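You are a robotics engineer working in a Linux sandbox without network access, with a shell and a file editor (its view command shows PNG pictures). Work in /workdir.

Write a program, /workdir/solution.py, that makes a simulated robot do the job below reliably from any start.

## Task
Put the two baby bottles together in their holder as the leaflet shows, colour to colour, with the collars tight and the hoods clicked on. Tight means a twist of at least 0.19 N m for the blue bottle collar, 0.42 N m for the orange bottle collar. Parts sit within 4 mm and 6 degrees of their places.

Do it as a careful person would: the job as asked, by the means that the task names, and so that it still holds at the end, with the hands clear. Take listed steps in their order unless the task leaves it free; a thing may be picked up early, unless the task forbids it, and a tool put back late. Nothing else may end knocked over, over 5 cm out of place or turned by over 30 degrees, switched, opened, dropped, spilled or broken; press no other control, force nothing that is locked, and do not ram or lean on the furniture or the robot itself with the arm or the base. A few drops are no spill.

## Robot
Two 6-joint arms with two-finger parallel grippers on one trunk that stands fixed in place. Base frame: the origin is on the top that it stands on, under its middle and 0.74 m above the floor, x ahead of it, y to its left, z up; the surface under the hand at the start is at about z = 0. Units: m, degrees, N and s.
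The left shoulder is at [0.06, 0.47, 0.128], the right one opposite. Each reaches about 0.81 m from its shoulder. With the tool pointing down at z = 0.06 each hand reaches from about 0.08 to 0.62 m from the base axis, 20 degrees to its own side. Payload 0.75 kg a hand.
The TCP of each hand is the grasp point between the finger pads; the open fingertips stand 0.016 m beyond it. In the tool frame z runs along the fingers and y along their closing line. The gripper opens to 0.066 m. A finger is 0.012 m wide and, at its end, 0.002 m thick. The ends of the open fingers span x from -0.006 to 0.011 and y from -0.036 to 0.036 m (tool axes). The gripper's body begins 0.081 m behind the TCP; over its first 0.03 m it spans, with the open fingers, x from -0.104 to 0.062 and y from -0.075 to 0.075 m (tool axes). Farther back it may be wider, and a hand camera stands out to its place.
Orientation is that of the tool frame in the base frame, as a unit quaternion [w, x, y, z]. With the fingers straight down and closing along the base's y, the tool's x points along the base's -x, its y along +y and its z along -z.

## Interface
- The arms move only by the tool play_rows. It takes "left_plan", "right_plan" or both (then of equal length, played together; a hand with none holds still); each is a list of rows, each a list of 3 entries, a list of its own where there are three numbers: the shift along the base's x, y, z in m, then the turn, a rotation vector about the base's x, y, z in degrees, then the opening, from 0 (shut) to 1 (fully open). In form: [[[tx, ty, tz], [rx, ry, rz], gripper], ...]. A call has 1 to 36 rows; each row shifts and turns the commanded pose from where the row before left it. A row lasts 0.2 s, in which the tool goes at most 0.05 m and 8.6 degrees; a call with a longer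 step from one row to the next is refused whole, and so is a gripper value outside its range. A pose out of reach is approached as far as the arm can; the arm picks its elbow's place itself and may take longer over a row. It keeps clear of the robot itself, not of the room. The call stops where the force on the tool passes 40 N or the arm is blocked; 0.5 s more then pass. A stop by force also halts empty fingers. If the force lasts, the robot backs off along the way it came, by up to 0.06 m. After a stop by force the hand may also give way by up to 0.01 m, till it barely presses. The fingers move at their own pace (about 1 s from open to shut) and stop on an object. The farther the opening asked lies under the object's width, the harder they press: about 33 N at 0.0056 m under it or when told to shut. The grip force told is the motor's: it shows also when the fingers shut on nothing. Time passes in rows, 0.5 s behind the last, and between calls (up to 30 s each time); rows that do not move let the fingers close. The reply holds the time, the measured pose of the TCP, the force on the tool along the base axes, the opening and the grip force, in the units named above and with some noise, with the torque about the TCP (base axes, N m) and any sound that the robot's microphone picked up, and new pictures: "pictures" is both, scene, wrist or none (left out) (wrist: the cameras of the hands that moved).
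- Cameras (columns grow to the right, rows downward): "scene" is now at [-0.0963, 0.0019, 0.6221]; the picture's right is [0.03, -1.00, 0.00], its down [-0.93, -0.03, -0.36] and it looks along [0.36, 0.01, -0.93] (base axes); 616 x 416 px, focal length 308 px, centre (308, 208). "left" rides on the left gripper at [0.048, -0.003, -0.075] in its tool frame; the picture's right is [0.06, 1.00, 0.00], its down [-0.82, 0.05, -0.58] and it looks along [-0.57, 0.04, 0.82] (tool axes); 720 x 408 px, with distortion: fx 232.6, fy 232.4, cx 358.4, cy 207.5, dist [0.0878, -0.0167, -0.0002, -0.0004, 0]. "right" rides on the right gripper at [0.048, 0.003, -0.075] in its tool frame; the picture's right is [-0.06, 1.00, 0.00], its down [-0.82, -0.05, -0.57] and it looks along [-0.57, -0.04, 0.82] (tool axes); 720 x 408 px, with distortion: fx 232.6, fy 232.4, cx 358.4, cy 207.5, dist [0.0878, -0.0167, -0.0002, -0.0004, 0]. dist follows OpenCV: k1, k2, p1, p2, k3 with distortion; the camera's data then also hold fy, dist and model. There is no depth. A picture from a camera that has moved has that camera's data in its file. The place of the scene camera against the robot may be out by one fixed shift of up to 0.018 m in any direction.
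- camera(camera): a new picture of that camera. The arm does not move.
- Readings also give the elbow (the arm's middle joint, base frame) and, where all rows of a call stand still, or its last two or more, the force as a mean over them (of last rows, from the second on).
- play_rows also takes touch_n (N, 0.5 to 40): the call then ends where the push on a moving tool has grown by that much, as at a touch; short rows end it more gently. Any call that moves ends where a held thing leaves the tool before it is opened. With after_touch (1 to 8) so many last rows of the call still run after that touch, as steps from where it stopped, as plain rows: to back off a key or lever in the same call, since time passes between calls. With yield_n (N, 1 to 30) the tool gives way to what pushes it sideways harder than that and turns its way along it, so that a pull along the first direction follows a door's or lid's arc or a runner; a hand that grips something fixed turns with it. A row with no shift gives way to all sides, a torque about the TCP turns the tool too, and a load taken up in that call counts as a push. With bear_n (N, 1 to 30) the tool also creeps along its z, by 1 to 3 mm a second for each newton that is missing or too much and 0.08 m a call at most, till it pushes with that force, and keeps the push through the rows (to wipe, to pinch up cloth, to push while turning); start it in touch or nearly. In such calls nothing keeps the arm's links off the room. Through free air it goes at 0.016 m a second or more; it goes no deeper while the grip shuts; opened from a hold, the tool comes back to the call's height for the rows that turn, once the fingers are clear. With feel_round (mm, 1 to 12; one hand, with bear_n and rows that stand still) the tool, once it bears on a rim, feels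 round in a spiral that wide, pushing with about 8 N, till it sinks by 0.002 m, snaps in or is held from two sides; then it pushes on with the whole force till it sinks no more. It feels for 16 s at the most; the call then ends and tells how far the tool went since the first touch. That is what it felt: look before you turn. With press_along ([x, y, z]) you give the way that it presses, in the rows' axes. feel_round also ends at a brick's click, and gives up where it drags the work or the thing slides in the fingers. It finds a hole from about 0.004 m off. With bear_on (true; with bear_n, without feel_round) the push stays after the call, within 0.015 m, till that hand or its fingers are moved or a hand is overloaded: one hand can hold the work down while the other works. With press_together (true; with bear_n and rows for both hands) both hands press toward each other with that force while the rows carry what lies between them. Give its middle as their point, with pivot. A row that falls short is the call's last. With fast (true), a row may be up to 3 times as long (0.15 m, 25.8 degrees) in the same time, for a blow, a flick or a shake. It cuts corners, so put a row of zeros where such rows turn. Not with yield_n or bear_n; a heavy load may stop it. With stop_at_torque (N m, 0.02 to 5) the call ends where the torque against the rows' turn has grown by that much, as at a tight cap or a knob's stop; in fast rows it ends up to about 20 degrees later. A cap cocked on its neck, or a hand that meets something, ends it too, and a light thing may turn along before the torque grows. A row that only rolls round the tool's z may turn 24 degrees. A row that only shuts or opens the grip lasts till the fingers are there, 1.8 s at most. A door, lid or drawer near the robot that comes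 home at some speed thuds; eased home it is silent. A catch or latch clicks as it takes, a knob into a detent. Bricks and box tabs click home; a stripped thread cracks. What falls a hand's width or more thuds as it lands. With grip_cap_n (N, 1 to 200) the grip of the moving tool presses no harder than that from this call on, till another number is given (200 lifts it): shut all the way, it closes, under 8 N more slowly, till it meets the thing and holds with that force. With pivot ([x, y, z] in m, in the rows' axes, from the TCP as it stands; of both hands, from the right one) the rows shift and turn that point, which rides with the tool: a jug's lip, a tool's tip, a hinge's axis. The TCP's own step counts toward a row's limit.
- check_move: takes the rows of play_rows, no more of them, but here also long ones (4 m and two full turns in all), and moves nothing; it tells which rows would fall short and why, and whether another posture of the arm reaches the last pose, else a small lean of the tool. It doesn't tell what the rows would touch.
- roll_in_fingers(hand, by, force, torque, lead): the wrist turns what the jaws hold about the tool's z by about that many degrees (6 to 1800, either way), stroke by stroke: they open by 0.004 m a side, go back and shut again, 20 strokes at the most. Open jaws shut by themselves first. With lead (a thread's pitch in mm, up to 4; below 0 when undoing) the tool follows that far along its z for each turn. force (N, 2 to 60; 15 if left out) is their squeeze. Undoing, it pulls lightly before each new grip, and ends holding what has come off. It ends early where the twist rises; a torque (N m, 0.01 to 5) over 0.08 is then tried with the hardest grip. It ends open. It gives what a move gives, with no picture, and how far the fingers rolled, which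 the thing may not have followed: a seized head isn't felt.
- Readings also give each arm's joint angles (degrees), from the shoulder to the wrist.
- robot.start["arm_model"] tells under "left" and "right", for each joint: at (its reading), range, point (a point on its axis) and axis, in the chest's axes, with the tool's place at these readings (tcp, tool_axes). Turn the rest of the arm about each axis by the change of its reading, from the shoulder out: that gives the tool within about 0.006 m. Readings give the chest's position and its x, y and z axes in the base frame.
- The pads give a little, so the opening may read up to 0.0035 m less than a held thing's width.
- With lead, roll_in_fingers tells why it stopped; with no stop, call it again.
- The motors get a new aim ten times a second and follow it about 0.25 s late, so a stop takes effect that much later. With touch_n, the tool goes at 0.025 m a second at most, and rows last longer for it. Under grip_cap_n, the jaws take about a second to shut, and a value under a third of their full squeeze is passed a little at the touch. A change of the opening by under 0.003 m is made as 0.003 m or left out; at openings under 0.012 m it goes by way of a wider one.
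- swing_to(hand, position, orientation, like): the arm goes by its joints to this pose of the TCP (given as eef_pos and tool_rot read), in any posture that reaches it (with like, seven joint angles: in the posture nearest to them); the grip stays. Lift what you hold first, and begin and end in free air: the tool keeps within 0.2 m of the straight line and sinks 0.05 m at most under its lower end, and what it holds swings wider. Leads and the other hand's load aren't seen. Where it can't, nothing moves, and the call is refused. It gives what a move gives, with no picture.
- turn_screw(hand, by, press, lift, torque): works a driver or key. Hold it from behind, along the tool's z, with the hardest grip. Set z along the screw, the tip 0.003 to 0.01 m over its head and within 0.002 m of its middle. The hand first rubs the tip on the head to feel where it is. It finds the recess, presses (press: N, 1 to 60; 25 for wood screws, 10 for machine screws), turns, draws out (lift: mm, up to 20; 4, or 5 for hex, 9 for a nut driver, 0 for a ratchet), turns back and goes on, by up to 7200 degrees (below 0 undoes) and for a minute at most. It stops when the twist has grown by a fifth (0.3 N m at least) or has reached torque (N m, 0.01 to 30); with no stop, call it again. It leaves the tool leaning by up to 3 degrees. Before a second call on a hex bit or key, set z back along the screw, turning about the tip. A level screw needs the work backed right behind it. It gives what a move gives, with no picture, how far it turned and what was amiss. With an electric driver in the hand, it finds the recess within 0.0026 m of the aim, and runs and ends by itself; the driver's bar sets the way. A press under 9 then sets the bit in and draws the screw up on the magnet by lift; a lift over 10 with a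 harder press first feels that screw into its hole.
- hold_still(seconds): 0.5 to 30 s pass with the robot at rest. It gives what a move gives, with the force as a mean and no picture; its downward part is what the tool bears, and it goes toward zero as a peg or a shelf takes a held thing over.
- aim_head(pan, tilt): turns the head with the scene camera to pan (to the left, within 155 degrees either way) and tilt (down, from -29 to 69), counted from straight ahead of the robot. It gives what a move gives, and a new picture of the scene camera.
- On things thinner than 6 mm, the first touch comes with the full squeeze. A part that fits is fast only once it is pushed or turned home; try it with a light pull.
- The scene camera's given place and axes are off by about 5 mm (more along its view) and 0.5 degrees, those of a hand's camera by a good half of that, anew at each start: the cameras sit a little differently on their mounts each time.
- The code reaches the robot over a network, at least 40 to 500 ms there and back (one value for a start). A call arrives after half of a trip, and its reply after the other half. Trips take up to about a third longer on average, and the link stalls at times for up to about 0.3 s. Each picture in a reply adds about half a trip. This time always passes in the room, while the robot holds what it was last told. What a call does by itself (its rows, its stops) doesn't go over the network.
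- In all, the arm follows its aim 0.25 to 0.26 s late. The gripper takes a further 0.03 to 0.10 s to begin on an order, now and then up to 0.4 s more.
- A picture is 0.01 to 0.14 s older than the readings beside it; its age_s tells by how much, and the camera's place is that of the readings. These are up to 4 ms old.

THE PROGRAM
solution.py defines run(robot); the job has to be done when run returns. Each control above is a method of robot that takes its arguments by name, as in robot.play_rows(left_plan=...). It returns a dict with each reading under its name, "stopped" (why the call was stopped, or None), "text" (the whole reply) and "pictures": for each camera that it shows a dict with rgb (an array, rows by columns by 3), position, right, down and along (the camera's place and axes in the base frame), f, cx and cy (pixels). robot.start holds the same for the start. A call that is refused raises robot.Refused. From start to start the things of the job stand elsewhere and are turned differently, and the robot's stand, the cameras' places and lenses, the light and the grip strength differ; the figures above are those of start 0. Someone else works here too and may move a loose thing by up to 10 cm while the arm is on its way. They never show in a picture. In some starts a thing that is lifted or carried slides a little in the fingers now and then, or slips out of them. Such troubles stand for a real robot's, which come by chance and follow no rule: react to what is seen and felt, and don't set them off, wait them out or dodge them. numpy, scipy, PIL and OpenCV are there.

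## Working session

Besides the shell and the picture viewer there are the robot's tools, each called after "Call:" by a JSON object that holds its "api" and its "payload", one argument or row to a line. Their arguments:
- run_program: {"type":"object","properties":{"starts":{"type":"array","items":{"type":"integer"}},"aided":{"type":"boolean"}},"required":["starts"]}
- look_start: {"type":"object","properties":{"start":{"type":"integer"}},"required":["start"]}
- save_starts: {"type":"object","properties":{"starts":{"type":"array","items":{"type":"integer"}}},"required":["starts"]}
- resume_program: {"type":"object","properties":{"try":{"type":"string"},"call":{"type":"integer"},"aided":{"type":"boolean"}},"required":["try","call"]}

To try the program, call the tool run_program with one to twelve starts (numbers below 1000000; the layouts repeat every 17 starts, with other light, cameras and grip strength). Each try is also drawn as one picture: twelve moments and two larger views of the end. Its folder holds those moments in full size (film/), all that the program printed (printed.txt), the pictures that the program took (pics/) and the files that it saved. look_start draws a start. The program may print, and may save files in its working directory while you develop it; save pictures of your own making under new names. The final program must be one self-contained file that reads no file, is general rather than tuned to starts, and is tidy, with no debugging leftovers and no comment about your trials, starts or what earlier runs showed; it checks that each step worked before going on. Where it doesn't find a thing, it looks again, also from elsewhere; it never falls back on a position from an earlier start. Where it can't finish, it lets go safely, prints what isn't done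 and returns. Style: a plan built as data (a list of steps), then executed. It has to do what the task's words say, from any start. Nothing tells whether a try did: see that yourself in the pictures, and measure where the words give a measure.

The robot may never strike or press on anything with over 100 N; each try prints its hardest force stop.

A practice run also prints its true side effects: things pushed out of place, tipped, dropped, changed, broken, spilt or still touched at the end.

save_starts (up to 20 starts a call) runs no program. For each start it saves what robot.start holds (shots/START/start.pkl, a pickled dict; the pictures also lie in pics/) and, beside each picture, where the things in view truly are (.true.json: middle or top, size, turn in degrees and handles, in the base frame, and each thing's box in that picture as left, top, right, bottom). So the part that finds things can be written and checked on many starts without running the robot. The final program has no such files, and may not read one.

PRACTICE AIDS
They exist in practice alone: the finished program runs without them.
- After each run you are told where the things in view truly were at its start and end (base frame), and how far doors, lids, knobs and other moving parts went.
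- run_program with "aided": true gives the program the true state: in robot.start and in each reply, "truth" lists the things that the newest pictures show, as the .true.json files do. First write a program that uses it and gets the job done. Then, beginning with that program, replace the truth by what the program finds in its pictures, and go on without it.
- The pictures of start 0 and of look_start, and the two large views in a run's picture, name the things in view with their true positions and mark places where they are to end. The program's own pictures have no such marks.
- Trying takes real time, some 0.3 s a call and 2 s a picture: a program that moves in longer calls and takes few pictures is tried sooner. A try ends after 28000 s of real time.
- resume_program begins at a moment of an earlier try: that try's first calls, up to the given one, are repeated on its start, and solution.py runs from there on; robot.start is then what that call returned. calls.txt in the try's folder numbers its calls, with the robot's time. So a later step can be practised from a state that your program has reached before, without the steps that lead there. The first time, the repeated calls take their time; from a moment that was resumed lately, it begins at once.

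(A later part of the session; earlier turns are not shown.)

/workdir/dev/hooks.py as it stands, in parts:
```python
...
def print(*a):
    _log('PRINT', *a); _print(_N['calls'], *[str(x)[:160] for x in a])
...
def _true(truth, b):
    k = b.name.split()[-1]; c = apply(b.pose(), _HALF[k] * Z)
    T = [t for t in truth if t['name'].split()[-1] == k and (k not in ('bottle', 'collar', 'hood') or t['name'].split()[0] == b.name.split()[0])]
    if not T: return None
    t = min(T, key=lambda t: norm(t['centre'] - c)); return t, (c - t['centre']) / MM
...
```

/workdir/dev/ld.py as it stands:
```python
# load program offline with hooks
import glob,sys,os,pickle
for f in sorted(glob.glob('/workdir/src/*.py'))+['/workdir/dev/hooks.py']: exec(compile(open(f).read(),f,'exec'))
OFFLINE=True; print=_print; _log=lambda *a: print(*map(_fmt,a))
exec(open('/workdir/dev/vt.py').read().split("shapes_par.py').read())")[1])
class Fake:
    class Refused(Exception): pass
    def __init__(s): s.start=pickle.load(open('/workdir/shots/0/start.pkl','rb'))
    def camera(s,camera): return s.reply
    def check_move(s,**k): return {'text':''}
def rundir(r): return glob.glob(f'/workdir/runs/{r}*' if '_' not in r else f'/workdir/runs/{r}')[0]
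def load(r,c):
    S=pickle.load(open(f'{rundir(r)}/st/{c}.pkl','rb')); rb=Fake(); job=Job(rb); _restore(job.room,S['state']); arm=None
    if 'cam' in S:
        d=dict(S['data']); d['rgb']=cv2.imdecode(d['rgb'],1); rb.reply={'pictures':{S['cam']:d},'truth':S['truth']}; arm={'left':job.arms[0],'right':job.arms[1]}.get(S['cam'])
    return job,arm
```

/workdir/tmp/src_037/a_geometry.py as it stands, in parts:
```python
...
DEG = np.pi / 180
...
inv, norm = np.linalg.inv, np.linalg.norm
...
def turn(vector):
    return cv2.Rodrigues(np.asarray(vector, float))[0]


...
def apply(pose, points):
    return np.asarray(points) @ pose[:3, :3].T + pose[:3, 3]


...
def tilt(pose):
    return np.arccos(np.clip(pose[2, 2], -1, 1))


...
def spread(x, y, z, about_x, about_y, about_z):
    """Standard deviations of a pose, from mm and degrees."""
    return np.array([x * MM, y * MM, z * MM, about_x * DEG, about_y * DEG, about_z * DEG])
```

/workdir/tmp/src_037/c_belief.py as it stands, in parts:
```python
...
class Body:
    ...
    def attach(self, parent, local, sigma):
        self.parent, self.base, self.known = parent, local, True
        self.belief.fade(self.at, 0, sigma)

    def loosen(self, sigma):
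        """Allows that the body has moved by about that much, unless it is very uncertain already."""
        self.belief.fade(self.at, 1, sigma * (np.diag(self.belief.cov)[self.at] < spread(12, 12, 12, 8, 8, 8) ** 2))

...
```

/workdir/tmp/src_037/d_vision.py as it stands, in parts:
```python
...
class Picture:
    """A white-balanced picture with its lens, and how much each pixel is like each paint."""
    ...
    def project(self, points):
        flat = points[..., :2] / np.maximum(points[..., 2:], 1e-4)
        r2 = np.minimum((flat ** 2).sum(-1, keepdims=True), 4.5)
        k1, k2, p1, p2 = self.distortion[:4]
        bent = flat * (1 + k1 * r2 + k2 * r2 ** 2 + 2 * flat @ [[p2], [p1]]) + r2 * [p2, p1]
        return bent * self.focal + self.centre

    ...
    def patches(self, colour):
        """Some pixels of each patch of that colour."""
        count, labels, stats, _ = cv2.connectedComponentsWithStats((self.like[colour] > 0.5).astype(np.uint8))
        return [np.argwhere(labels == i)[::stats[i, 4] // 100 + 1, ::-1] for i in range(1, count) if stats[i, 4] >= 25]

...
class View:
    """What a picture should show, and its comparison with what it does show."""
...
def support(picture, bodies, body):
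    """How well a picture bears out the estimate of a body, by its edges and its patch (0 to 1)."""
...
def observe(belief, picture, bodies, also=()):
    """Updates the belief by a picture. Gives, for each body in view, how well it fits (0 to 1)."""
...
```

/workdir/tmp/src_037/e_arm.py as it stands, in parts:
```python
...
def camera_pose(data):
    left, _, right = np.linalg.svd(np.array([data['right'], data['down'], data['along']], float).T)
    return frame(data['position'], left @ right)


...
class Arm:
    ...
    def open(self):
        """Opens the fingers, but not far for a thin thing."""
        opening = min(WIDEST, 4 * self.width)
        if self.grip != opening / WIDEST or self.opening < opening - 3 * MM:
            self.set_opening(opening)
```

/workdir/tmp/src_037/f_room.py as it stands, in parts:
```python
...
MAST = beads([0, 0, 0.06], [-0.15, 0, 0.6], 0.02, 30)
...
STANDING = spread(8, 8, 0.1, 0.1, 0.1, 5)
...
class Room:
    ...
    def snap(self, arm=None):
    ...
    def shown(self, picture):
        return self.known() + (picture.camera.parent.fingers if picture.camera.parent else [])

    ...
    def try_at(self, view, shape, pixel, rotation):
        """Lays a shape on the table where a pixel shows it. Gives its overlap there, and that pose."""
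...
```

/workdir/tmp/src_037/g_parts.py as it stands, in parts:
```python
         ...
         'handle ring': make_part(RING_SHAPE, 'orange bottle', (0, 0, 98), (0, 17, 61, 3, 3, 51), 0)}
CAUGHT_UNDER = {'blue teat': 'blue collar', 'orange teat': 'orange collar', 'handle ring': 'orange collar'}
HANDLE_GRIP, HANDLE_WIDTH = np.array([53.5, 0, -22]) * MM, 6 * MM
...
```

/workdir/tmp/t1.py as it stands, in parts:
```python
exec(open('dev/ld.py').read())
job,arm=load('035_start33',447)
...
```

View /workdir/tmp/m.png

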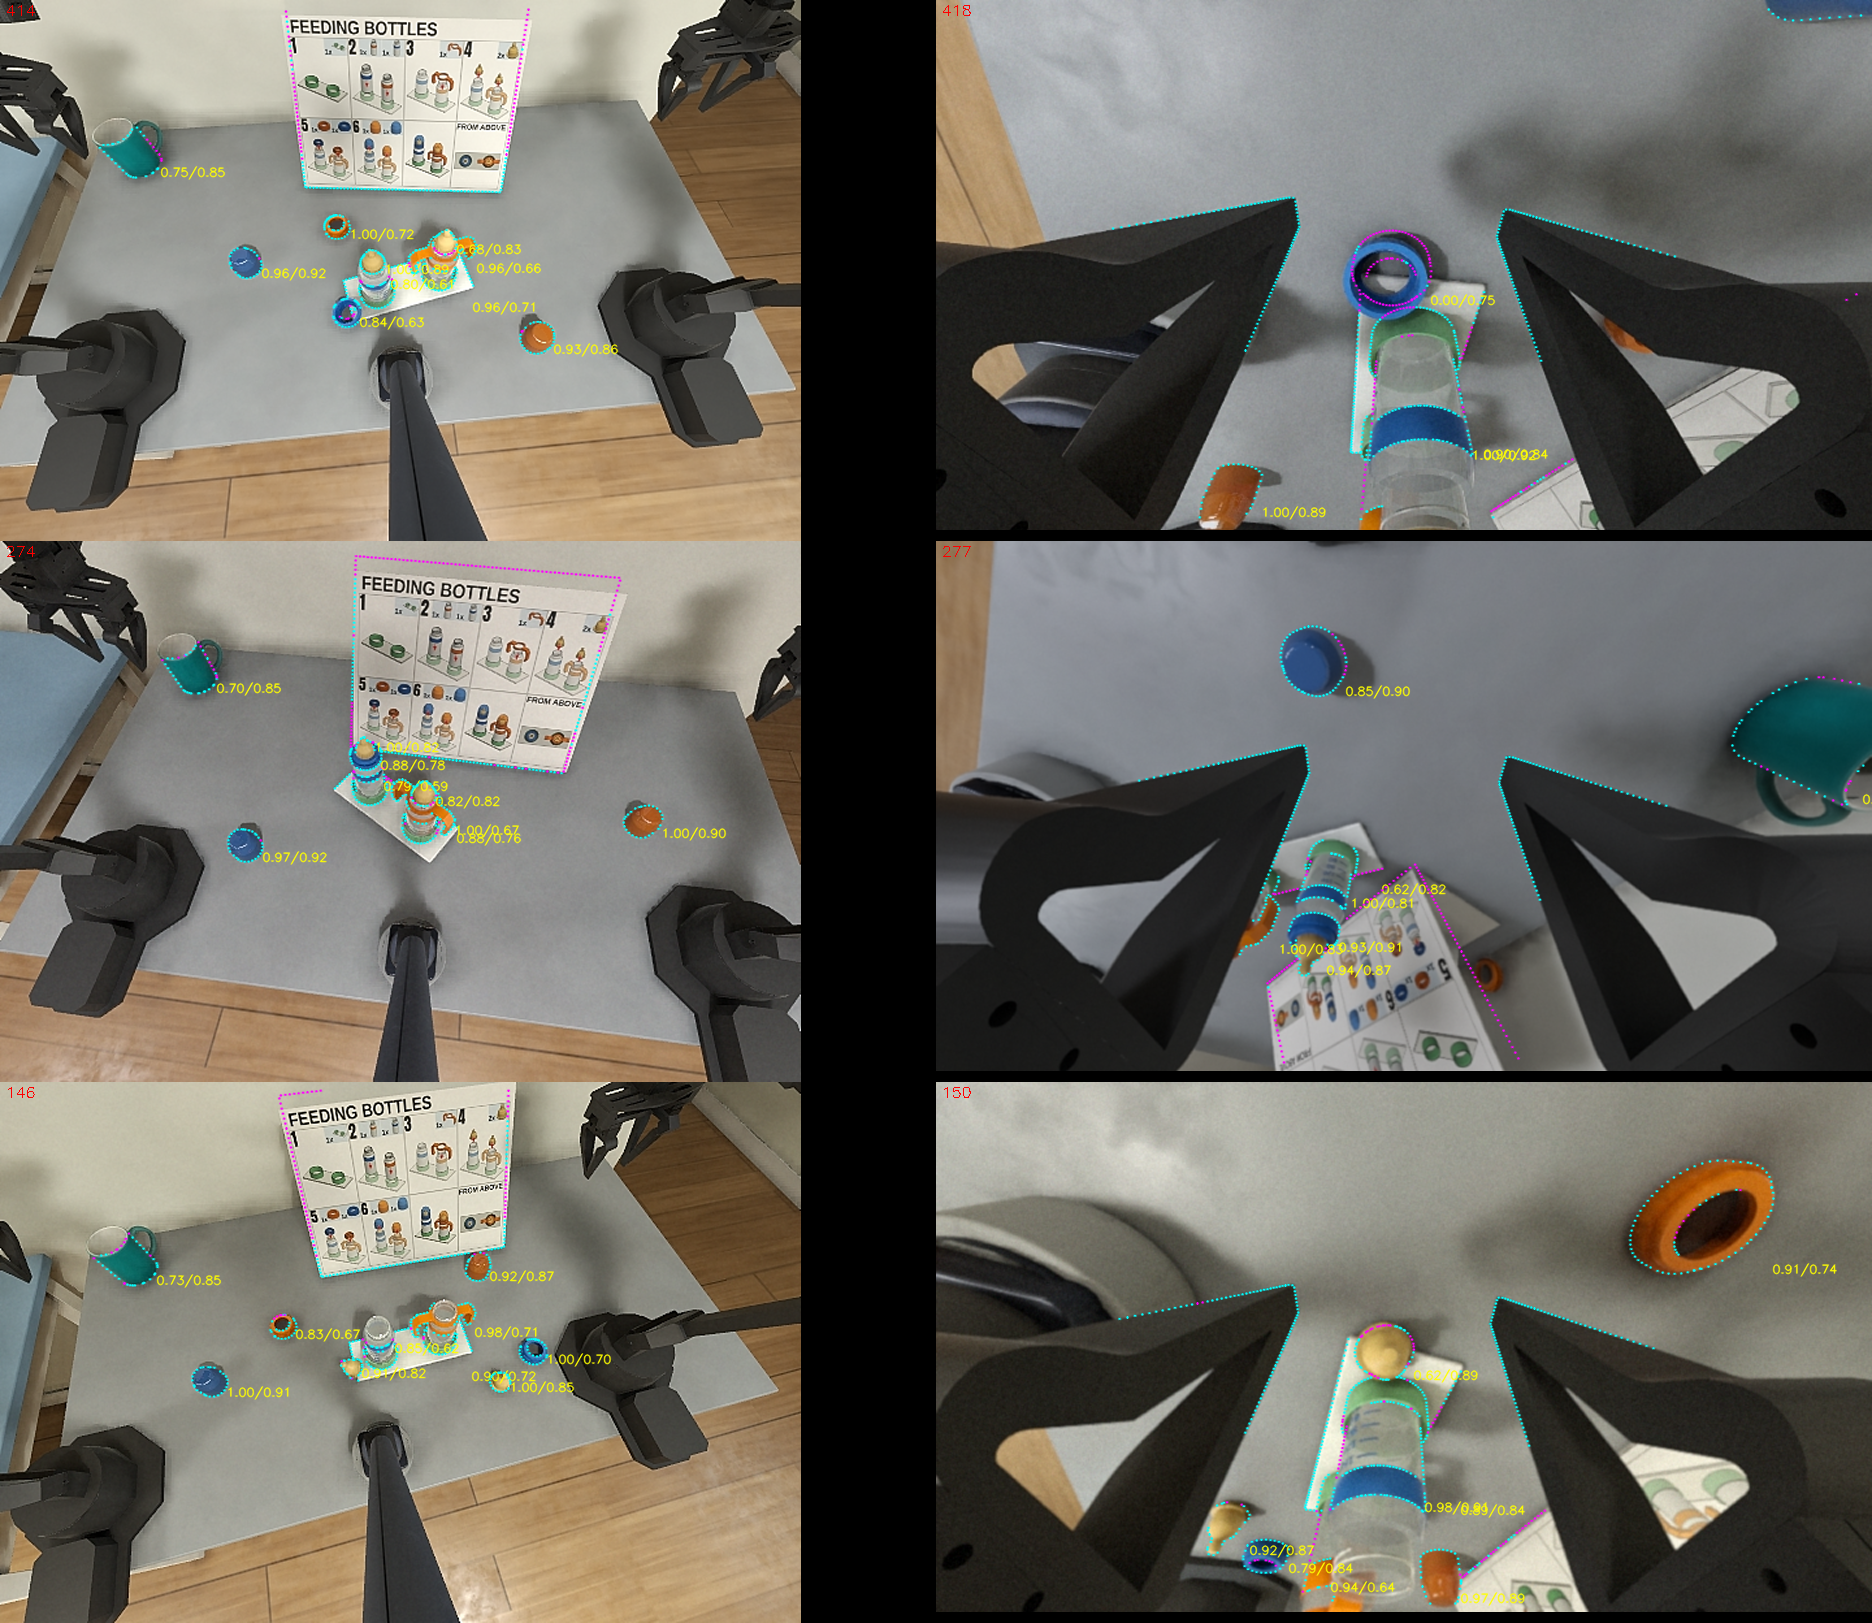

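```bash
cd /workdir && cat src/d_vision.py src/b_shapes.py; sed -n 40,83p src/a_geometry.py
```

```text
# ---------------------------------------------------------------- vision

def sample(image, pixels):
    pixels = pixels.astype(np.float32)
    return cv2.remap(image, pixels[..., 0], pixels[..., 1], cv2.INTER_LINEAR)


class Picture:
    """A white-balanced picture with its lens, and how much each pixel is like each paint."""

    def __init__(self, data, camera, blinds):
        self.camera, self.blinds = camera, blinds
        self.focal = np.array([data['f'], data.get('fy', data['f'])])
        self.centre = np.array([data['cx'], data['cy']]) - 0.5
        self.distortion = np.array(data.get('dist', np.zeros(5)), float)
        rgb = np.asarray(data['rgb'], np.float32)
        self.size = np.array(rgb.shape[1::-1])
        some = rgb[::4, ::4].reshape(-1, 3)
        grey = some[(some.mean(1) > 70) & (np.ptp(some, axis=1) < 0.25 * some.max(1))]
        grey = grey if len(grey) else np.full((1, 3), 128, np.float32)
        rgb = rgb / np.median(grey / grey.mean(1, keepdims=True), 0)
        self.channels = cv2.cvtColor(rgb, cv2.COLOR_RGB2YCrCb) * np.float32([1, 2, 2])
        hue, sat, value = cv2.split(cv2.cvtColor(cv2.GaussianBlur(rgb, (0, 0), 0.7), cv2.COLOR_RGB2HSV))
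        table = float(np.percentile(grey.mean(1), 35))
        tinted = ramp(sat * value, 6, 14)
        warm = ramp(abs(hue - 32), 27, 20) * tinted
        yellow, pale = ramp(hue - 28 * sat, 17, 22), 0.35 * ramp(sat, 0.12, 0.26)
        self.like = {
            DARK: ramp(value, 0.8 * table, 0.65 * table),
            WHITE: ramp(value, 1.12 * table, 1.3 * table) * ramp(sat, 0.25, 0.17),
            GREEN: ramp(abs(hue - 122), 45, 30) * ramp(sat, 0.08, 0.18) * tinted,
            TEAL: ramp(abs(hue - 178), 22, 14) * ramp(sat, 0.3, 0.5) * tinted,
            BLUE: ramp(abs(hue - 216), 26, 18) * np.maximum(ramp(sat, 0.17, 0.36), pale) * tinted,
            ORANGE: warm * np.maximum((1 - yellow) * ramp(sat, 0.3, 0.55), pale),
            AMBER: warm * yellow * ramp(sat, 0.17, 0.32),
        }

    def project(self, points):
        flat = points[..., :2] / np.maximum(points[..., 2:], 1e-4)
        r2 = np.minimum((flat ** 2).sum(-1, keepdims=True), 4.5)
        k1, k2, p1, p2 = self.distortion[:4]
        bent = flat * (1 + k1 * r2 + k2 * r2 ** 2 + 2 * flat @ [[p2], [p1]]) + r2 * [p2, p1]
        return bent * self.focal + self.centre

    def rays(self, pixels):
        flat = ((np.asarray(pixels, float) - self.centre) / self.focal).reshape(-1, 1, 2)
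        flat = cv2.undistortPoints(flat, np.eye(3), self.distortion).reshape(-1, 2)
        return unit(np.c_[flat, np.ones(len(flat))])

    def contains(self, pixels, margin=0):
        return ((pixels >= margin) & (pixels <= self.size - 1 - margin)).all(-1)

    def patches(self, colour):
        """Some pixels of each patch of that colour."""
        count, labels, stats, _ = cv2.connectedComponentsWithStats((self.like[colour] > 0.5).astype(np.uint8))
        return [np.argwhere(labels == i)[::stats[i, 4] // 100 + 1, ::-1] for i in range(1, count) if stats[i, 4] >= 25]

    def find_edges(self, pixels, normals, paints, reach):
        """How far out along each normal the paint ends; nan where no edge shows."""
        steps = np.arange(-reach - 3, reach + 3.1, 0.5)
        lines = pixels[:, None] + normals[:, None] * steps[:, None]
        values = sample(self.channels, lines)
        at, rows = np.arange(6, len(steps) - 6), np.arange(len(pixels))
        contrast = unit(values[:, at - 5] - values[:, at + 5])
        contrast[np.isin(paints, (WHITE, CLEAR))], contrast[paints == DARK] = X, -X
        strength = ((values[:, at - 2] - values[:, at + 2]) * contrast).sum(2)
        for paint in set(paints) & set(self.like):
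            like = sample(self.like[paint], lines[paints == paint])
            beyond = like[:, at + 6] if paint > WHITE else 0
            strength[paints == paint] *= ramp(np.maximum(like[:, at - 3], like[:, at - 5]) - beyond, 0.1, 0.5)
        best = (strength * np.exp(-0.5 * (steps[at] / reach) ** 2)).argmax(1)
        across = values[rows[:, None], at[best, None] + np.arange(-4, 5)]
        fall = np.maximum(-np.diff((across * contrast[rows, best, None]).sum(2)), 0) ** 2
        offset = steps[at[best]] + fall @ np.arange(-1.75, 2, 0.5) / (fall.sum(1) + 1e-6)
        return np.where((strength[rows, best] > 9) & (best > 0) & (best < len(at) - 1), offset, np.nan)


class Sight:
    """A body as a camera would see it at the present estimate."""

    def __init__(self, body, to_camera):
        self.shape = shape = body.shape
        self.pose = to_camera @ body.pose()
        self.middle = apply(self.pose, shape.middle)
        corners, normals = apply(self.pose, shape.points)[shape.faces], shape.normals @ self.pose[:3, :3].T
        levels = (normals * corners[:, 0]).sum(1)
        self.front = levels < -1e-9
        self.facing = -levels / norm(corners.mean(1), axis=1)
        corners, self.normals, self.levels = corners[self.front], normals[self.front], levels[self.front]
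        self.walls = np.cross(np.roll(corners, -1, 1), corners).transpose(1, 2, 0).astype(np.float32)

    def cast(self, rays):
        """Distance and paint of the first face that each ray meets."""
        depth, paint = np.full(len(rays), np.inf), np.full(len(rays), NOTHING)
        near = np.flatnonzero(norm(np.cross(rays, self.middle), axis=1) < self.shape.radius)
        ray, face = np.nonzero((rays[near].astype(np.float32) @ self.walls >= 0).all(0))
        distance = self.levels[face] / np.minimum((rays[near[ray]] * self.normals[face]).sum(1), -1e-12)
        order = np.argsort(-distance)
        depth[near[ray[order]]] = distance[order]
        paint[near[ray[order]]] = self.shape.paints[self.front][face[order]]
        return depth, paint


class View:
    """What a picture should show, and its comparison with what it does show."""

    def __init__(self, picture, bodies):
        self.picture = picture
        self.to_camera = inv(picture.camera.pose())
        self.sights = {body: Sight(body, self.to_camera) for body in bodies}

    def cast_others(self, body, rays):
        depth, paint = np.full(len(rays), np.inf), np.full(len(rays), NOTHING)
        for other, sight in self.sights.items():
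            if other is not body:
                distance, met = sight.cast(rays)
                depth, paint = np.minimum(depth, distance), np.where(distance < depth, met, paint)
        centres, radii = apply(self.to_camera, self.picture.blinds[:, :3]), self.picture.blinds[:, 3]
        along = rays @ centres.T
        met = (along > 0) & ((centres ** 2).sum(1) - along ** 2 < radii ** 2)
        distance = np.where(met, along, np.inf).min(1, initial=np.inf)
        return np.minimum(depth, distance), np.where(distance < depth, PLAIN, paint)

    def match(self, body, doubt):
        """Slides the body's coloured patch over the picture, within a covariance in pixels.

        Gives the best overlap, its shift, the patch's middle on the body and the share
        of the patch that is in view, or None where that is too little.
        """
        picture, colour, sight = self.picture, body.shape.colour, Sight(body, self.to_camera)
        points = apply(sight.pose, body.shape.coloured)
        pixels = picture.project(points[unit(points)[:, 2] > 0.4])
        if not picture.contains(pixels).any():
            return None
        low, high = np.maximum(pixels.min(0), 0), np.minimum(pixels.max(0), picture.size)
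        step = max(1.0, np.sqrt(np.prod(high - low)) / 60)

        def grid(border):
            counts = np.ceil((high - low) / step).astype(int)
            return low + step * np.stack(np.meshgrid(*[np.arange(-border, n + border + 1) for n in counts]), -1)

        window = grid(5)
        rays = picture.rays(window)
        (depth, paint), (other_depth, other_paint) = sight.cast(rays), self.cast_others(body, rays)
        inside = picture.contains(window).ravel()
        own = (paint == colour) & (depth < other_depth) & inside
        around = ~np.isin(paint, (colour, SHADE)) & (other_paint != colour) & inside
        seen = own.sum() / max((paint == colour).sum(), 1) * picture.contains(pixels).sum() / len(points)
        area = own.sum() * step ** 2
        if area < 20 or seen < 0.1:
            return None
        seen *= ramp(area, 0, 0.2 * np.prod(high - low))  # a sliver tells little
        border = int(min(3.5 * np.sqrt(np.diag(doubt).max()), 70) / step) + 1
        like = sample(picture.like[colour], grid(5 + border))
        hit, stray = [cv2.matchTemplate(like, mask.reshape(window.shape[:2]).astype(np.float32), cv2.TM_CCORR)
                      for mask in (own, around)]
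        overlap = (hit / (own.sum() + stray)).ravel()
        shifts = step * np.stack(np.meshgrid(*[np.arange(-border, border + 1)] * 2), -1).reshape(-1, 2)
        best = np.argmax(overlap - 0.01 * (shifts @ inv(doubt) * shifts).sum(1))
        return overlap[best], shifts[best], apply(inv(sight.pose), (rays[own] * depth[own, None]).mean(0)), seen

    def outline(self, body):
        """Points on the body where a paint should visibly end, their outward normals and paints."""
        picture, sight, shape = self.picture, self.sights[body], body.shape
        paints, beyond = shape.paints[:, None], shape.paints[shape.across]
        ends = ~sight.front[shape.across] | (beyond < paints) & (beyond > SHADE) & (paints > WHITE)
        ends &= (beyond != CLEAR) | (paints == CLEAR) | (sight.facing[:, None] > 0.4)
        face, side = np.nonzero(ends & sight.front[:, None] & (paints > PLAIN))
        first, second = shape.faces[face, side], shape.faces[face, (side + 1) % 4]
        start, end = shape.points[first], shape.points[second]
        span = norm(unit(apply(sight.pose, end)) - unit(apply(sight.pose, start)), axis=1) * picture.focal[0]
        marks = np.arange(1, span.sum(), 2.5)
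        edge = np.searchsorted(np.cumsum(span), marks)
        share = (1 - (np.cumsum(span)[edge] - marks) / span[edge])[:, None]
        points, paints = start[edge] + share * (end - start)[edge], shape.paints[face[edge]]
        seen = apply(sight.pose, points)
        pixels = picture.project(seen)
        along = unit(picture.project(apply(sight.pose, points + 0.01 * (end - start)[edge])) - pixels)
        normals = along[:, ::-1] * [-1, 1]
        keep = np.flatnonzero(picture.contains(pixels, 6) & (unit(seen)[:, 2] > 0.5))
        for offset in (0.4, 3, -1):
            if len(keep):
                rays = picture.rays(pixels[keep] + offset * normals[keep])
                (depth, paint), (other_depth, other_paint) = sight.cast(rays), self.cast_others(body, rays)
                same = np.where(depth < other_depth, paint, other_paint) == paints[keep]
                if offset > 0:
                    slack = np.where(paint == PLAIN, 12 * MM, 4 * MM)
                    keep = keep[~same & (np.minimum(depth + slack, other_depth + MM) > norm(seen[keep], axis=1))]
                else:
                    keep = keep[same & (depth < other_depth)]
        self.last = first[edge[keep]], second[edge[keep]], share[keep]  # DEV
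        return points[keep], normals[keep], paints[keep]


def pixel_rates(picture, body, points):
    """Where points on a body show, and how their pixels move with a twist of the body."""
    camera, places = picture.camera.pose(), apply(body.pose(), points)
    seen = apply(inv(camera), places)
    pixels = picture.project(seen)
    rates = np.stack([picture.project(seen + 1e-6 * axis) - pixels for axis in camera[:3, :3]], -1) / 1e-6
    return pixels, np.concatenate([rates, np.cross(places[..., None, :], rates)], -1)


def fit_patches(belief, picture, bodies):
    """Rough fit by coloured patches; moves the mean only. Gives each visible body's overlap and share in view."""
    cov, overlaps, seen, view = belief.cov, {}, {}, View(picture, bodies)
    coloured = [body for body in bodies if body.shape.colour > WHITE]
    for body in sorted(coloured, key=lambda b: norm(view.sights[b].middle) / b.shape.radius):
        twists = body.twists() - picture.camera.twists()
        rates = pixel_rates(picture, body, body.shape.coloured.mean(0))[1] @ twists
        match = view.match(body, rates @ cov @ rates.T + 4 * np.eye(2))
        if match:
            overlaps[body], shift, middle, seen[body] = match
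            if overlaps[body] > 0.4:
                rates = pixel_rates(picture, body, middle)[1] @ twists
                gain = cov @ rates.T @ inv(rates @ cov @ rates.T + (1.5 + 0.1 * norm(shift)) ** 2 * np.eye(2))
                belief.mean = belief.mean + gain @ shift
                cov, view = cov - gain @ rates @ cov, View(picture, bodies)
    return overlaps, seen


def edge_terms(picture, body, outline, reach):
    """Normal equations for a twist of the body from its edges, and which of them fit."""
    points, normals, paints = outline
    pixels, rates = pixel_rates(picture, body, points)
    offsets = picture.find_edges(pixels, normals, paints, reach)
    found, offsets = np.isfinite(offsets), np.nan_to_num(offsets)
    distance = norm(apply(body.pose(), points) - picture.camera.place(), axis=1)
    sigma = np.hypot(0.45, 0.15 * MM * picture.focal[0] / distance)
    weights = found / (1 + (offsets / (sigma * reach / 2)) ** 2) ** 2 / sigma ** 2
    weights *= np.where(paints == CLEAR, 0.3, 1) * min(0.5, 25 / len(points))
    rows = np.c_[np.einsum('ni,nij->nj', normals, rates), offsets, sigma]
    sums = rows.T @ (rows * weights[:, None])
    sums -= np.outer(sums[7], sums[7]) / (sums[7, 7] + 2)  # all edges may lie a little in or out
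    return sums[:6, :6], sums[:6, 6], found & (abs(offsets) < 2.5 * sigma)


def support(picture, bodies, body):
    """How well a picture bears out the estimate of a body, by its edges and its patch (0 to 1)."""
    view = View(picture, bodies)
    outline, match = view.outline(body), view.match(body, 0.1 * np.eye(2))
    if len(outline[0]) < 8 or not match:
        return 0.0
    return edge_terms(picture, body, outline, 2)[2].mean() * match[0]


def observe(belief, picture, bodies, also=()):
    """Updates the belief by a picture. Gives, for each body in view, how well it fits (0 to 1)."""
    prior = belief.mean.copy()
    overlaps, seen = fit_patches(belief, picture, bodies)
    fits = dict.fromkeys(overlaps, 0.0)
    used = [body for body in overlaps if overlaps[body] > 0.1] + list(also)
    for reaches in [(24, 16, 10)] * bool(also) + [(7, 5), (4, 3), (3, 2, 2)]:
        view = View(picture, bodies)
        outlines = {body: view.outline(body) for body in used}
        for body in used:
            if (outlines[body][2] > CLEAR).sum() < 8:
                del outlines[body]
                fits.pop(body, None)
        for reach in reaches:
            information, pull = np.zeros_like(belief.cov), np.zeros_like(prior)
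            for body, outline in outlines.items():
                matrix, vector, fitting = edge_terms(picture, body, outline, reach)
                fits[body] = fitting[outline[2] > CLEAR].mean()
                if reach > 2 or fits[body] > 0.35:
                    twists = body.twists() - picture.camera.twists()
                    information += twists.T @ matrix @ twists
                    pull += twists.T @ vector
            cov = np.linalg.solve(np.eye(len(prior)) + belief.cov @ information, belief.cov)
            belief.mean = prior + cov @ (pull + information @ (belief.mean - prior))
    belief.cov = (cov + cov.T) / 2
    picture.overlaps = overlaps  # DEV
    return {body: fit for body, fit in fits.items() if fit > 0.6 or seen.get(body, 1) > 0.5}


# ---------------------------------------------------------------- shapes

NOTHING, SHADE, PLAIN, CLEAR, DARK, WHITE, GREEN, TEAL, BLUE, ORANGE, AMBER = range(11)


def turned(profile, paint, x=0, sides=40):
    """Rings of a solid of revolution; the (r, z) profile runs anticlockwise."""
    r, z = np.array(profile, float).T[:, :, None]
    angle = np.arange(sides) * 2 * np.pi / sides
    rings = np.stack([x + r * np.cos(angle), r * np.sin(angle), z + 0 * angle], -1)
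    return rings, paint


def bar(sections, paint):
    """Rings of a solid through four-cornered sections, closed at both ends."""
    sections = np.array(sections, float)
    first, last = [np.tile(end.mean(0), (1, 4, 1)) for end in sections[[0, -1]]]
    return np.concatenate([first, sections, last]), paint


def strap(sections, half_width, paint, way=1):
    """A bar of even width in y; each section is (outer x, outer z, inner x, inner z)."""
    w = half_width
    corners = [[(a, -w, b), (c, -w, d), (c, w, d), (a, w, b)] for a, b, c, d in sections]
    return bar(np.array(corners) * (way, way, 1), paint)


class Shape:
    """Closed, painted surfaces of four-sided faces, and the tilts at which they lie when fallen over."""

    def __init__(self, *solids, lies=()):
        self.solids, self.lies = solids, np.radians(lies)
        points, faces, across, paints = [], [], [], []
        for rings, paint in solids:
            at = sum(map(len, points)) + np.arange(rings[..., 0].size).reshape(rings.shape[:2])
            beside, above = np.roll(at, -1, 1), np.roll(at, -1, 0)
            points.append(rings.reshape(-1, 3) * MM)
            faces.append(np.stack([at, beside, np.roll(above, -1, 1), above], -1).reshape(-1, 4))
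            across.append(np.stack([np.roll(at, 1, 0), beside, above, np.roll(at, 1, 1)], -1).reshape(-1, 4))
            paints.append(np.broadcast_to(paint, at.T.shape).T.ravel())
        self.points, self.faces, self.across, self.paints = map(np.concatenate, (points, faces, across, paints))
        corners = self.points[self.faces]
        self.normals = unit(np.cross(corners[:, 2] - corners[:, 0], corners[:, 3] - corners[:, 1]))
        self.colour = self.paints.max()
        self.coloured = self.points[np.unique(self.faces[self.paints == self.colour])]
        self.middle = (self.points.min(0) + self.points.max(0)) / 2
        self.radius = norm(self.points - self.middle, axis=1).max()

    @cached_property
    def cloud(self):
        """Points all over the surface."""
        cloud = []
        for a, b, c, d in self.points[self.faces]:
            across, along = [int(norm(side) / (8 * MM)) + 2 for side in (b - a, d - a)]
            cloud.append(np.linspace(np.linspace(a, b, across), np.linspace(d, c, across), along).reshape(-1, 3))
        cloud = np.concatenate(cloud)
        return cloud[np.unique(np.round(cloud / (4 * MM)), axis=0, return_index=True)[1]]

    def squashed(self, direction, share):
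        squash = np.eye(3) - (1 - share) * np.outer(direction, direction)
        return Shape(*[(rings @ squash, paint) for rings, paint in self.solids])


def bottle_shape(colour):
    profile = [(0, 0), (26.9, 0), (26.9, 69.9), (26.9, 86.3), (26.9, 91), (19, 99), (19, 115), (0, 115)]
    return Shape(turned(profile, [PLAIN, CLEAR, colour] + [PLAIN] * 5), lies=[90])


def collar_shape(colour):
    profile = [(20, 0), (25.1, 0), (25.1, 10.8), (21.1, 10.8), (21.1, 16.9), (15.4, 16.9), (15.4, 13.5), (20, 13.5)]
    return Shape(turned(profile, [colour] * 5 + [SHADE] * 3), lies=[90, 180])


def hood_shape(colour):
    profile = [(0, 0), (24.7, 0), (24.7, 25.2), (20.5, 36), (18.4, 42), (15, 44), (0, 44)]
    return Shape(turned(profile, colour), lies=[90, 180])


def finger_shape(side):
    sections = [(26, -33, 5, 36, -80), (22, -23, 5, 28, -50), (16.7, -15, 3.5, 16.4, -25), (8.4, -1.5, 0.05, 1.9, 16)]
    corners = [[(x, side * y, z) for x, y in ((near, gap), (near, gap + thick), (far, gap + thick), (far, gap))][::side]
               for near, far, gap, thick, z in sections]
    return Shape(bar(corners, [PLAIN] * 3 + [DARK, DARK, PLAIN]))


HANDLE = [(24, 5.8, 24, 0), (45.9, 5.8, 43.2, 0), (57, -6.7, 50.2, -8.2), (56.5, -35.4, 50.3, -34.4),
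          (51.4, -44.1, 45.2, -42.1)]
RING_SHAPE = Shape(turned([(20.4, 0), (25.9, 0), (25.9, 5.8), (20.4, 5.8)], ORANGE),
                   *[strap(HANDLE, 8.7, ORANGE, way) for way in (1, -1)], lies=[69, 180])
TEAT_SHAPE = Shape(turned([(0, 0), (13.6, 0), (13.6, 5.1), (19, 5.1), (19, 6.7), (15, 6.7), (15.7, 12), (13, 23),
                           (7.5, 27.8), (5, 30), (5.8, 37.4), (4, 41.1), (0, 41.1)], AMBER), lies=[111])
HOLDER_SHAPE = Shape(strap([(-114.6, 5, -114.6, 0), (114.6, 5, 114.6, 0)], 42.1, [[PLAIN]] * 3 + [[WHITE]]),
                     *[turned([(28.5, 5), (31.7, 5), (31.7, 28.6), (28.5, 28.6)], GREEN, x) for x in (-60, 60)])
MUG_SHAPE = Shape(turned([(0, 0), (40, 0), (40, 96), (0, 96)], [TEAL, TEAL, PLAIN, PLAIN]))
LEAFLET_SHAPE = Shape(strap([(0, 2, 2, 0), (191, 265, 193, 263)], 210, WHITE))


def frame(position=(0, 0, 0), rotation=np.eye(3)):
    pose = np.eye(4)
    pose[:3, :3], pose[:3, 3] = rotation, position
    return pose


def apply(pose, points):
    return np.asarray(points) @ pose[:3, :3].T + pose[:3, 3]


def shifted(pose, shift):
    return frame(shift) @ pose


def pivoted(point, vector):
    """A turn about an axis through a point."""
    return frame(point, turn(vector)) @ frame(-np.asarray(point))


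def unit(vectors):
    return vectors / (norm(vectors, axis=-1, keepdims=True) + 1e-20)


def heading(vector):
    return np.arctan2(vector[1], vector[0])


def wrap(angle, period=2 * np.pi):
    return (angle + period / 2) % period - period / 2


def tilt(pose):
    return np.arccos(np.clip(pose[2, 2], -1, 1))


def ramp(value, zero, one):
    return np.clip((value - zero) / (one - zero), 0, 1)


def spread(x, y, z, about_x, about_y, about_z):
    """Standard deviations of a pose, from mm and degrees."""
    return np.array([x * MM, y * MM, z * MM, about_x * DEG, about_y * DEG, about_z * DEG])
```

```bash
cd /workdir && export OMP_NUM_THREADS=1 OPENBLAS_NUM_THREADS=1 && cat > tmp/t2.py <<'E'
exec(open('dev/ld.py').read())
import sys
def test(r,cs,ch,name):
    job0,_=load(r,cs); d0=job0.robot.reply['pictures']['scene']
    job,arm=load(r,ch); room=job.room; thing=job.things[name]; pic=room.snap(arm); belief=room.belief
    room.head.base=camera_pose(d0); head=Picture(d0,room.head,MAST)
    pics=[pic,head]
    view=View(pic,[b for b in room.shown(pic) if b is not thing])
    px=pic.project(apply(inv(pic.camera.pose()),apply(thing.pose(),thing.shape.middle)))
    patch=min(pic.patches(thing.shape.colour),key=lambda p:norm(p.mean(0)-px))
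    offers=[]
    for lie in [0,*np.degrees(thing.shape.lies),20,160]:
        o=[(*room.try_at(view,thing.shape,patch.mean(0),turn(yaw*DEG*Z)@turn(lie*DEG*X)),lie) for yaw in range(0,360 if 0<lie<179 else 1,24)]
        offers+=sorted(o,key=lambda x:-x[0])[:4]
    thing.attach(None,thing.pose(),np.zeros(6))
    mean,cov=belief.mean.copy(),belief.cov.copy()
    for ov,pose,lie in offers:
        play=spread(8,8,3,10,10,10) if lie in (20,160) else STANDING
        belief.mean,belief.cov,thing.base=mean.copy(),cov.copy(),pose; thing.loosen(play)
        for p in pics: observe(belief,p,room.shown(p))
        s=[support(p,room.shown(p),thing) for p in pics]; t=_true(job.robot.reply['truth'],thing)
        print(round(lie),round(float(ov),2),np.round(s,2),round(tilt(thing.pose())/DEG),t[0]['tilt'],t[1].round(1))
    print()
test('037_start20',414,418,'blue collar'); test('037_start18',146,150,'blue teat'); test('037_start18',226,230,'blue teat')
E
time python3 tmp/t2.py
```

```text
0 0.61 [0.03 0.52] 0 166 [ 4.9  2.8 -4.5]
90 0.75 [0.38 0.02] 90 166 [ 2.2  4.9 12.1]
90 0.71 [0.3  0.09] 90 166 [ 0.5  9.1 12.1]
90 0.71 [0.33 0.13] 90 166 [-0.5  4.2 12.1]
90 0.67 [0.03 0.13] 90 166 [-4.3  4.6 12.1]
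180 0.68 [0.24 0.26] 180 166 [ 1.3 -1.3 -4.6]
20 0.71 [0.56 0.52] 17 166 [1.3 2.4 6.4]
20 0.71 [0.55 0.5 ] 21 166 [1.4 2.7 6.1]
20 0.7 [0.5  0.52] 15 166 [1.  2.  6.8]
20 0.69 [0.55 0.52] 21 166 [1.4 2.6 6. ]
160 0.82 [0.72 0.61] 165 166 [1.8 0.9 0.9]
160 0.81 [0.74 0.6 ] 165 166 [1.7 0.8 0.9]
160 0.81 [0.71 0.59] 165 166 [1.8 0.8 0.8]
160 0.8 [0.68 0.6 ] 166 166 [1.6 0.6 0.9]

0 0.86 [0.5  0.48] 0 33 [  1.4 -10.1  -4.5]
111 0.89 [0.63 0.59] 111 33 [  5.4 -15.8 -12. ]
111 0.89 [0.57 0.33] 111 33 [  1.  -16.8 -12. ]
111 0.85 [0.39 0.62] 111 33 [  6.6 -12.1 -12. ]
111 0.84 [0.47 0.36] 111 33 [ -1.7 -13.8 -12. ]
20 0.89 [0.88 0.72] 22 33 [ 2.4 -3.   1.6]
20 0.89 [0.88 0.7 ] 23 33 [-3.  -3.7  1.8]
20 0.89 [0.79 0.6 ] 19 33 [ 2.7 -3.8  1.3]
20 0.89 [0.92 0.81] 30 33 [ 0.5 -1.4 -0.1]
160 0.88 [0.47 0.04] 160 33 [-4.7  2.1 -5.4]
160 0.88 [0.53 0.08] 159 33 [ 3.3  1.5 -6.6]
160 0.88 [0.48 0.05] 161 33 [-4.2  1.1 -6.5]
160 0.88 [0.44 0.02] 161 33 [ 2.4  2.7 -6. ]

0 0.85 [0.59 0.73] 0 15 [ 1.6 -4.1 -3.5]
111 0.92 [0.63 0.39] 111 15 [  1.6  -8.7 -11. ]
111 0.86 [0.47 0.23] 111 15 [  4.   -8.1 -11. ]
111 0.85 [0.42 0.24] 111 15 [ -2.1  -7.1 -11. ]
111 0.8 [0.32 0.18] 111 15 [  8.7  -3.3 -11. ]
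20 0.9 [0.86 0.81] 16 15 [ 1.3 -0.6 -2.3]
20 0.9 [0.88 0.77] 17 15 [ 1.2 -0.6 -2.2]
20 0.9 [0.86 0.75] 18 15 [ 2.2 -0.3 -2.2]
20 0.89 [0.88 0.78] 17 15 [ 1.  -0.4 -2.1]
160 0.81 [0.29 0.  ] 160 15 [-2.8 11.7 -4.4]
160 0.81 [0.34 0.02] 157 15 [ 7.  11.7 -3.5]
160 0.8 [0.5  0.04] 164 15 [ 7.5  9.4 -5.2]
160 0.8 [0.01 0.64] 154 15 [-13.3  -5.6  -3.1]

real	0m25.454s
user	0m25.091s
sys	0m0.090s
```

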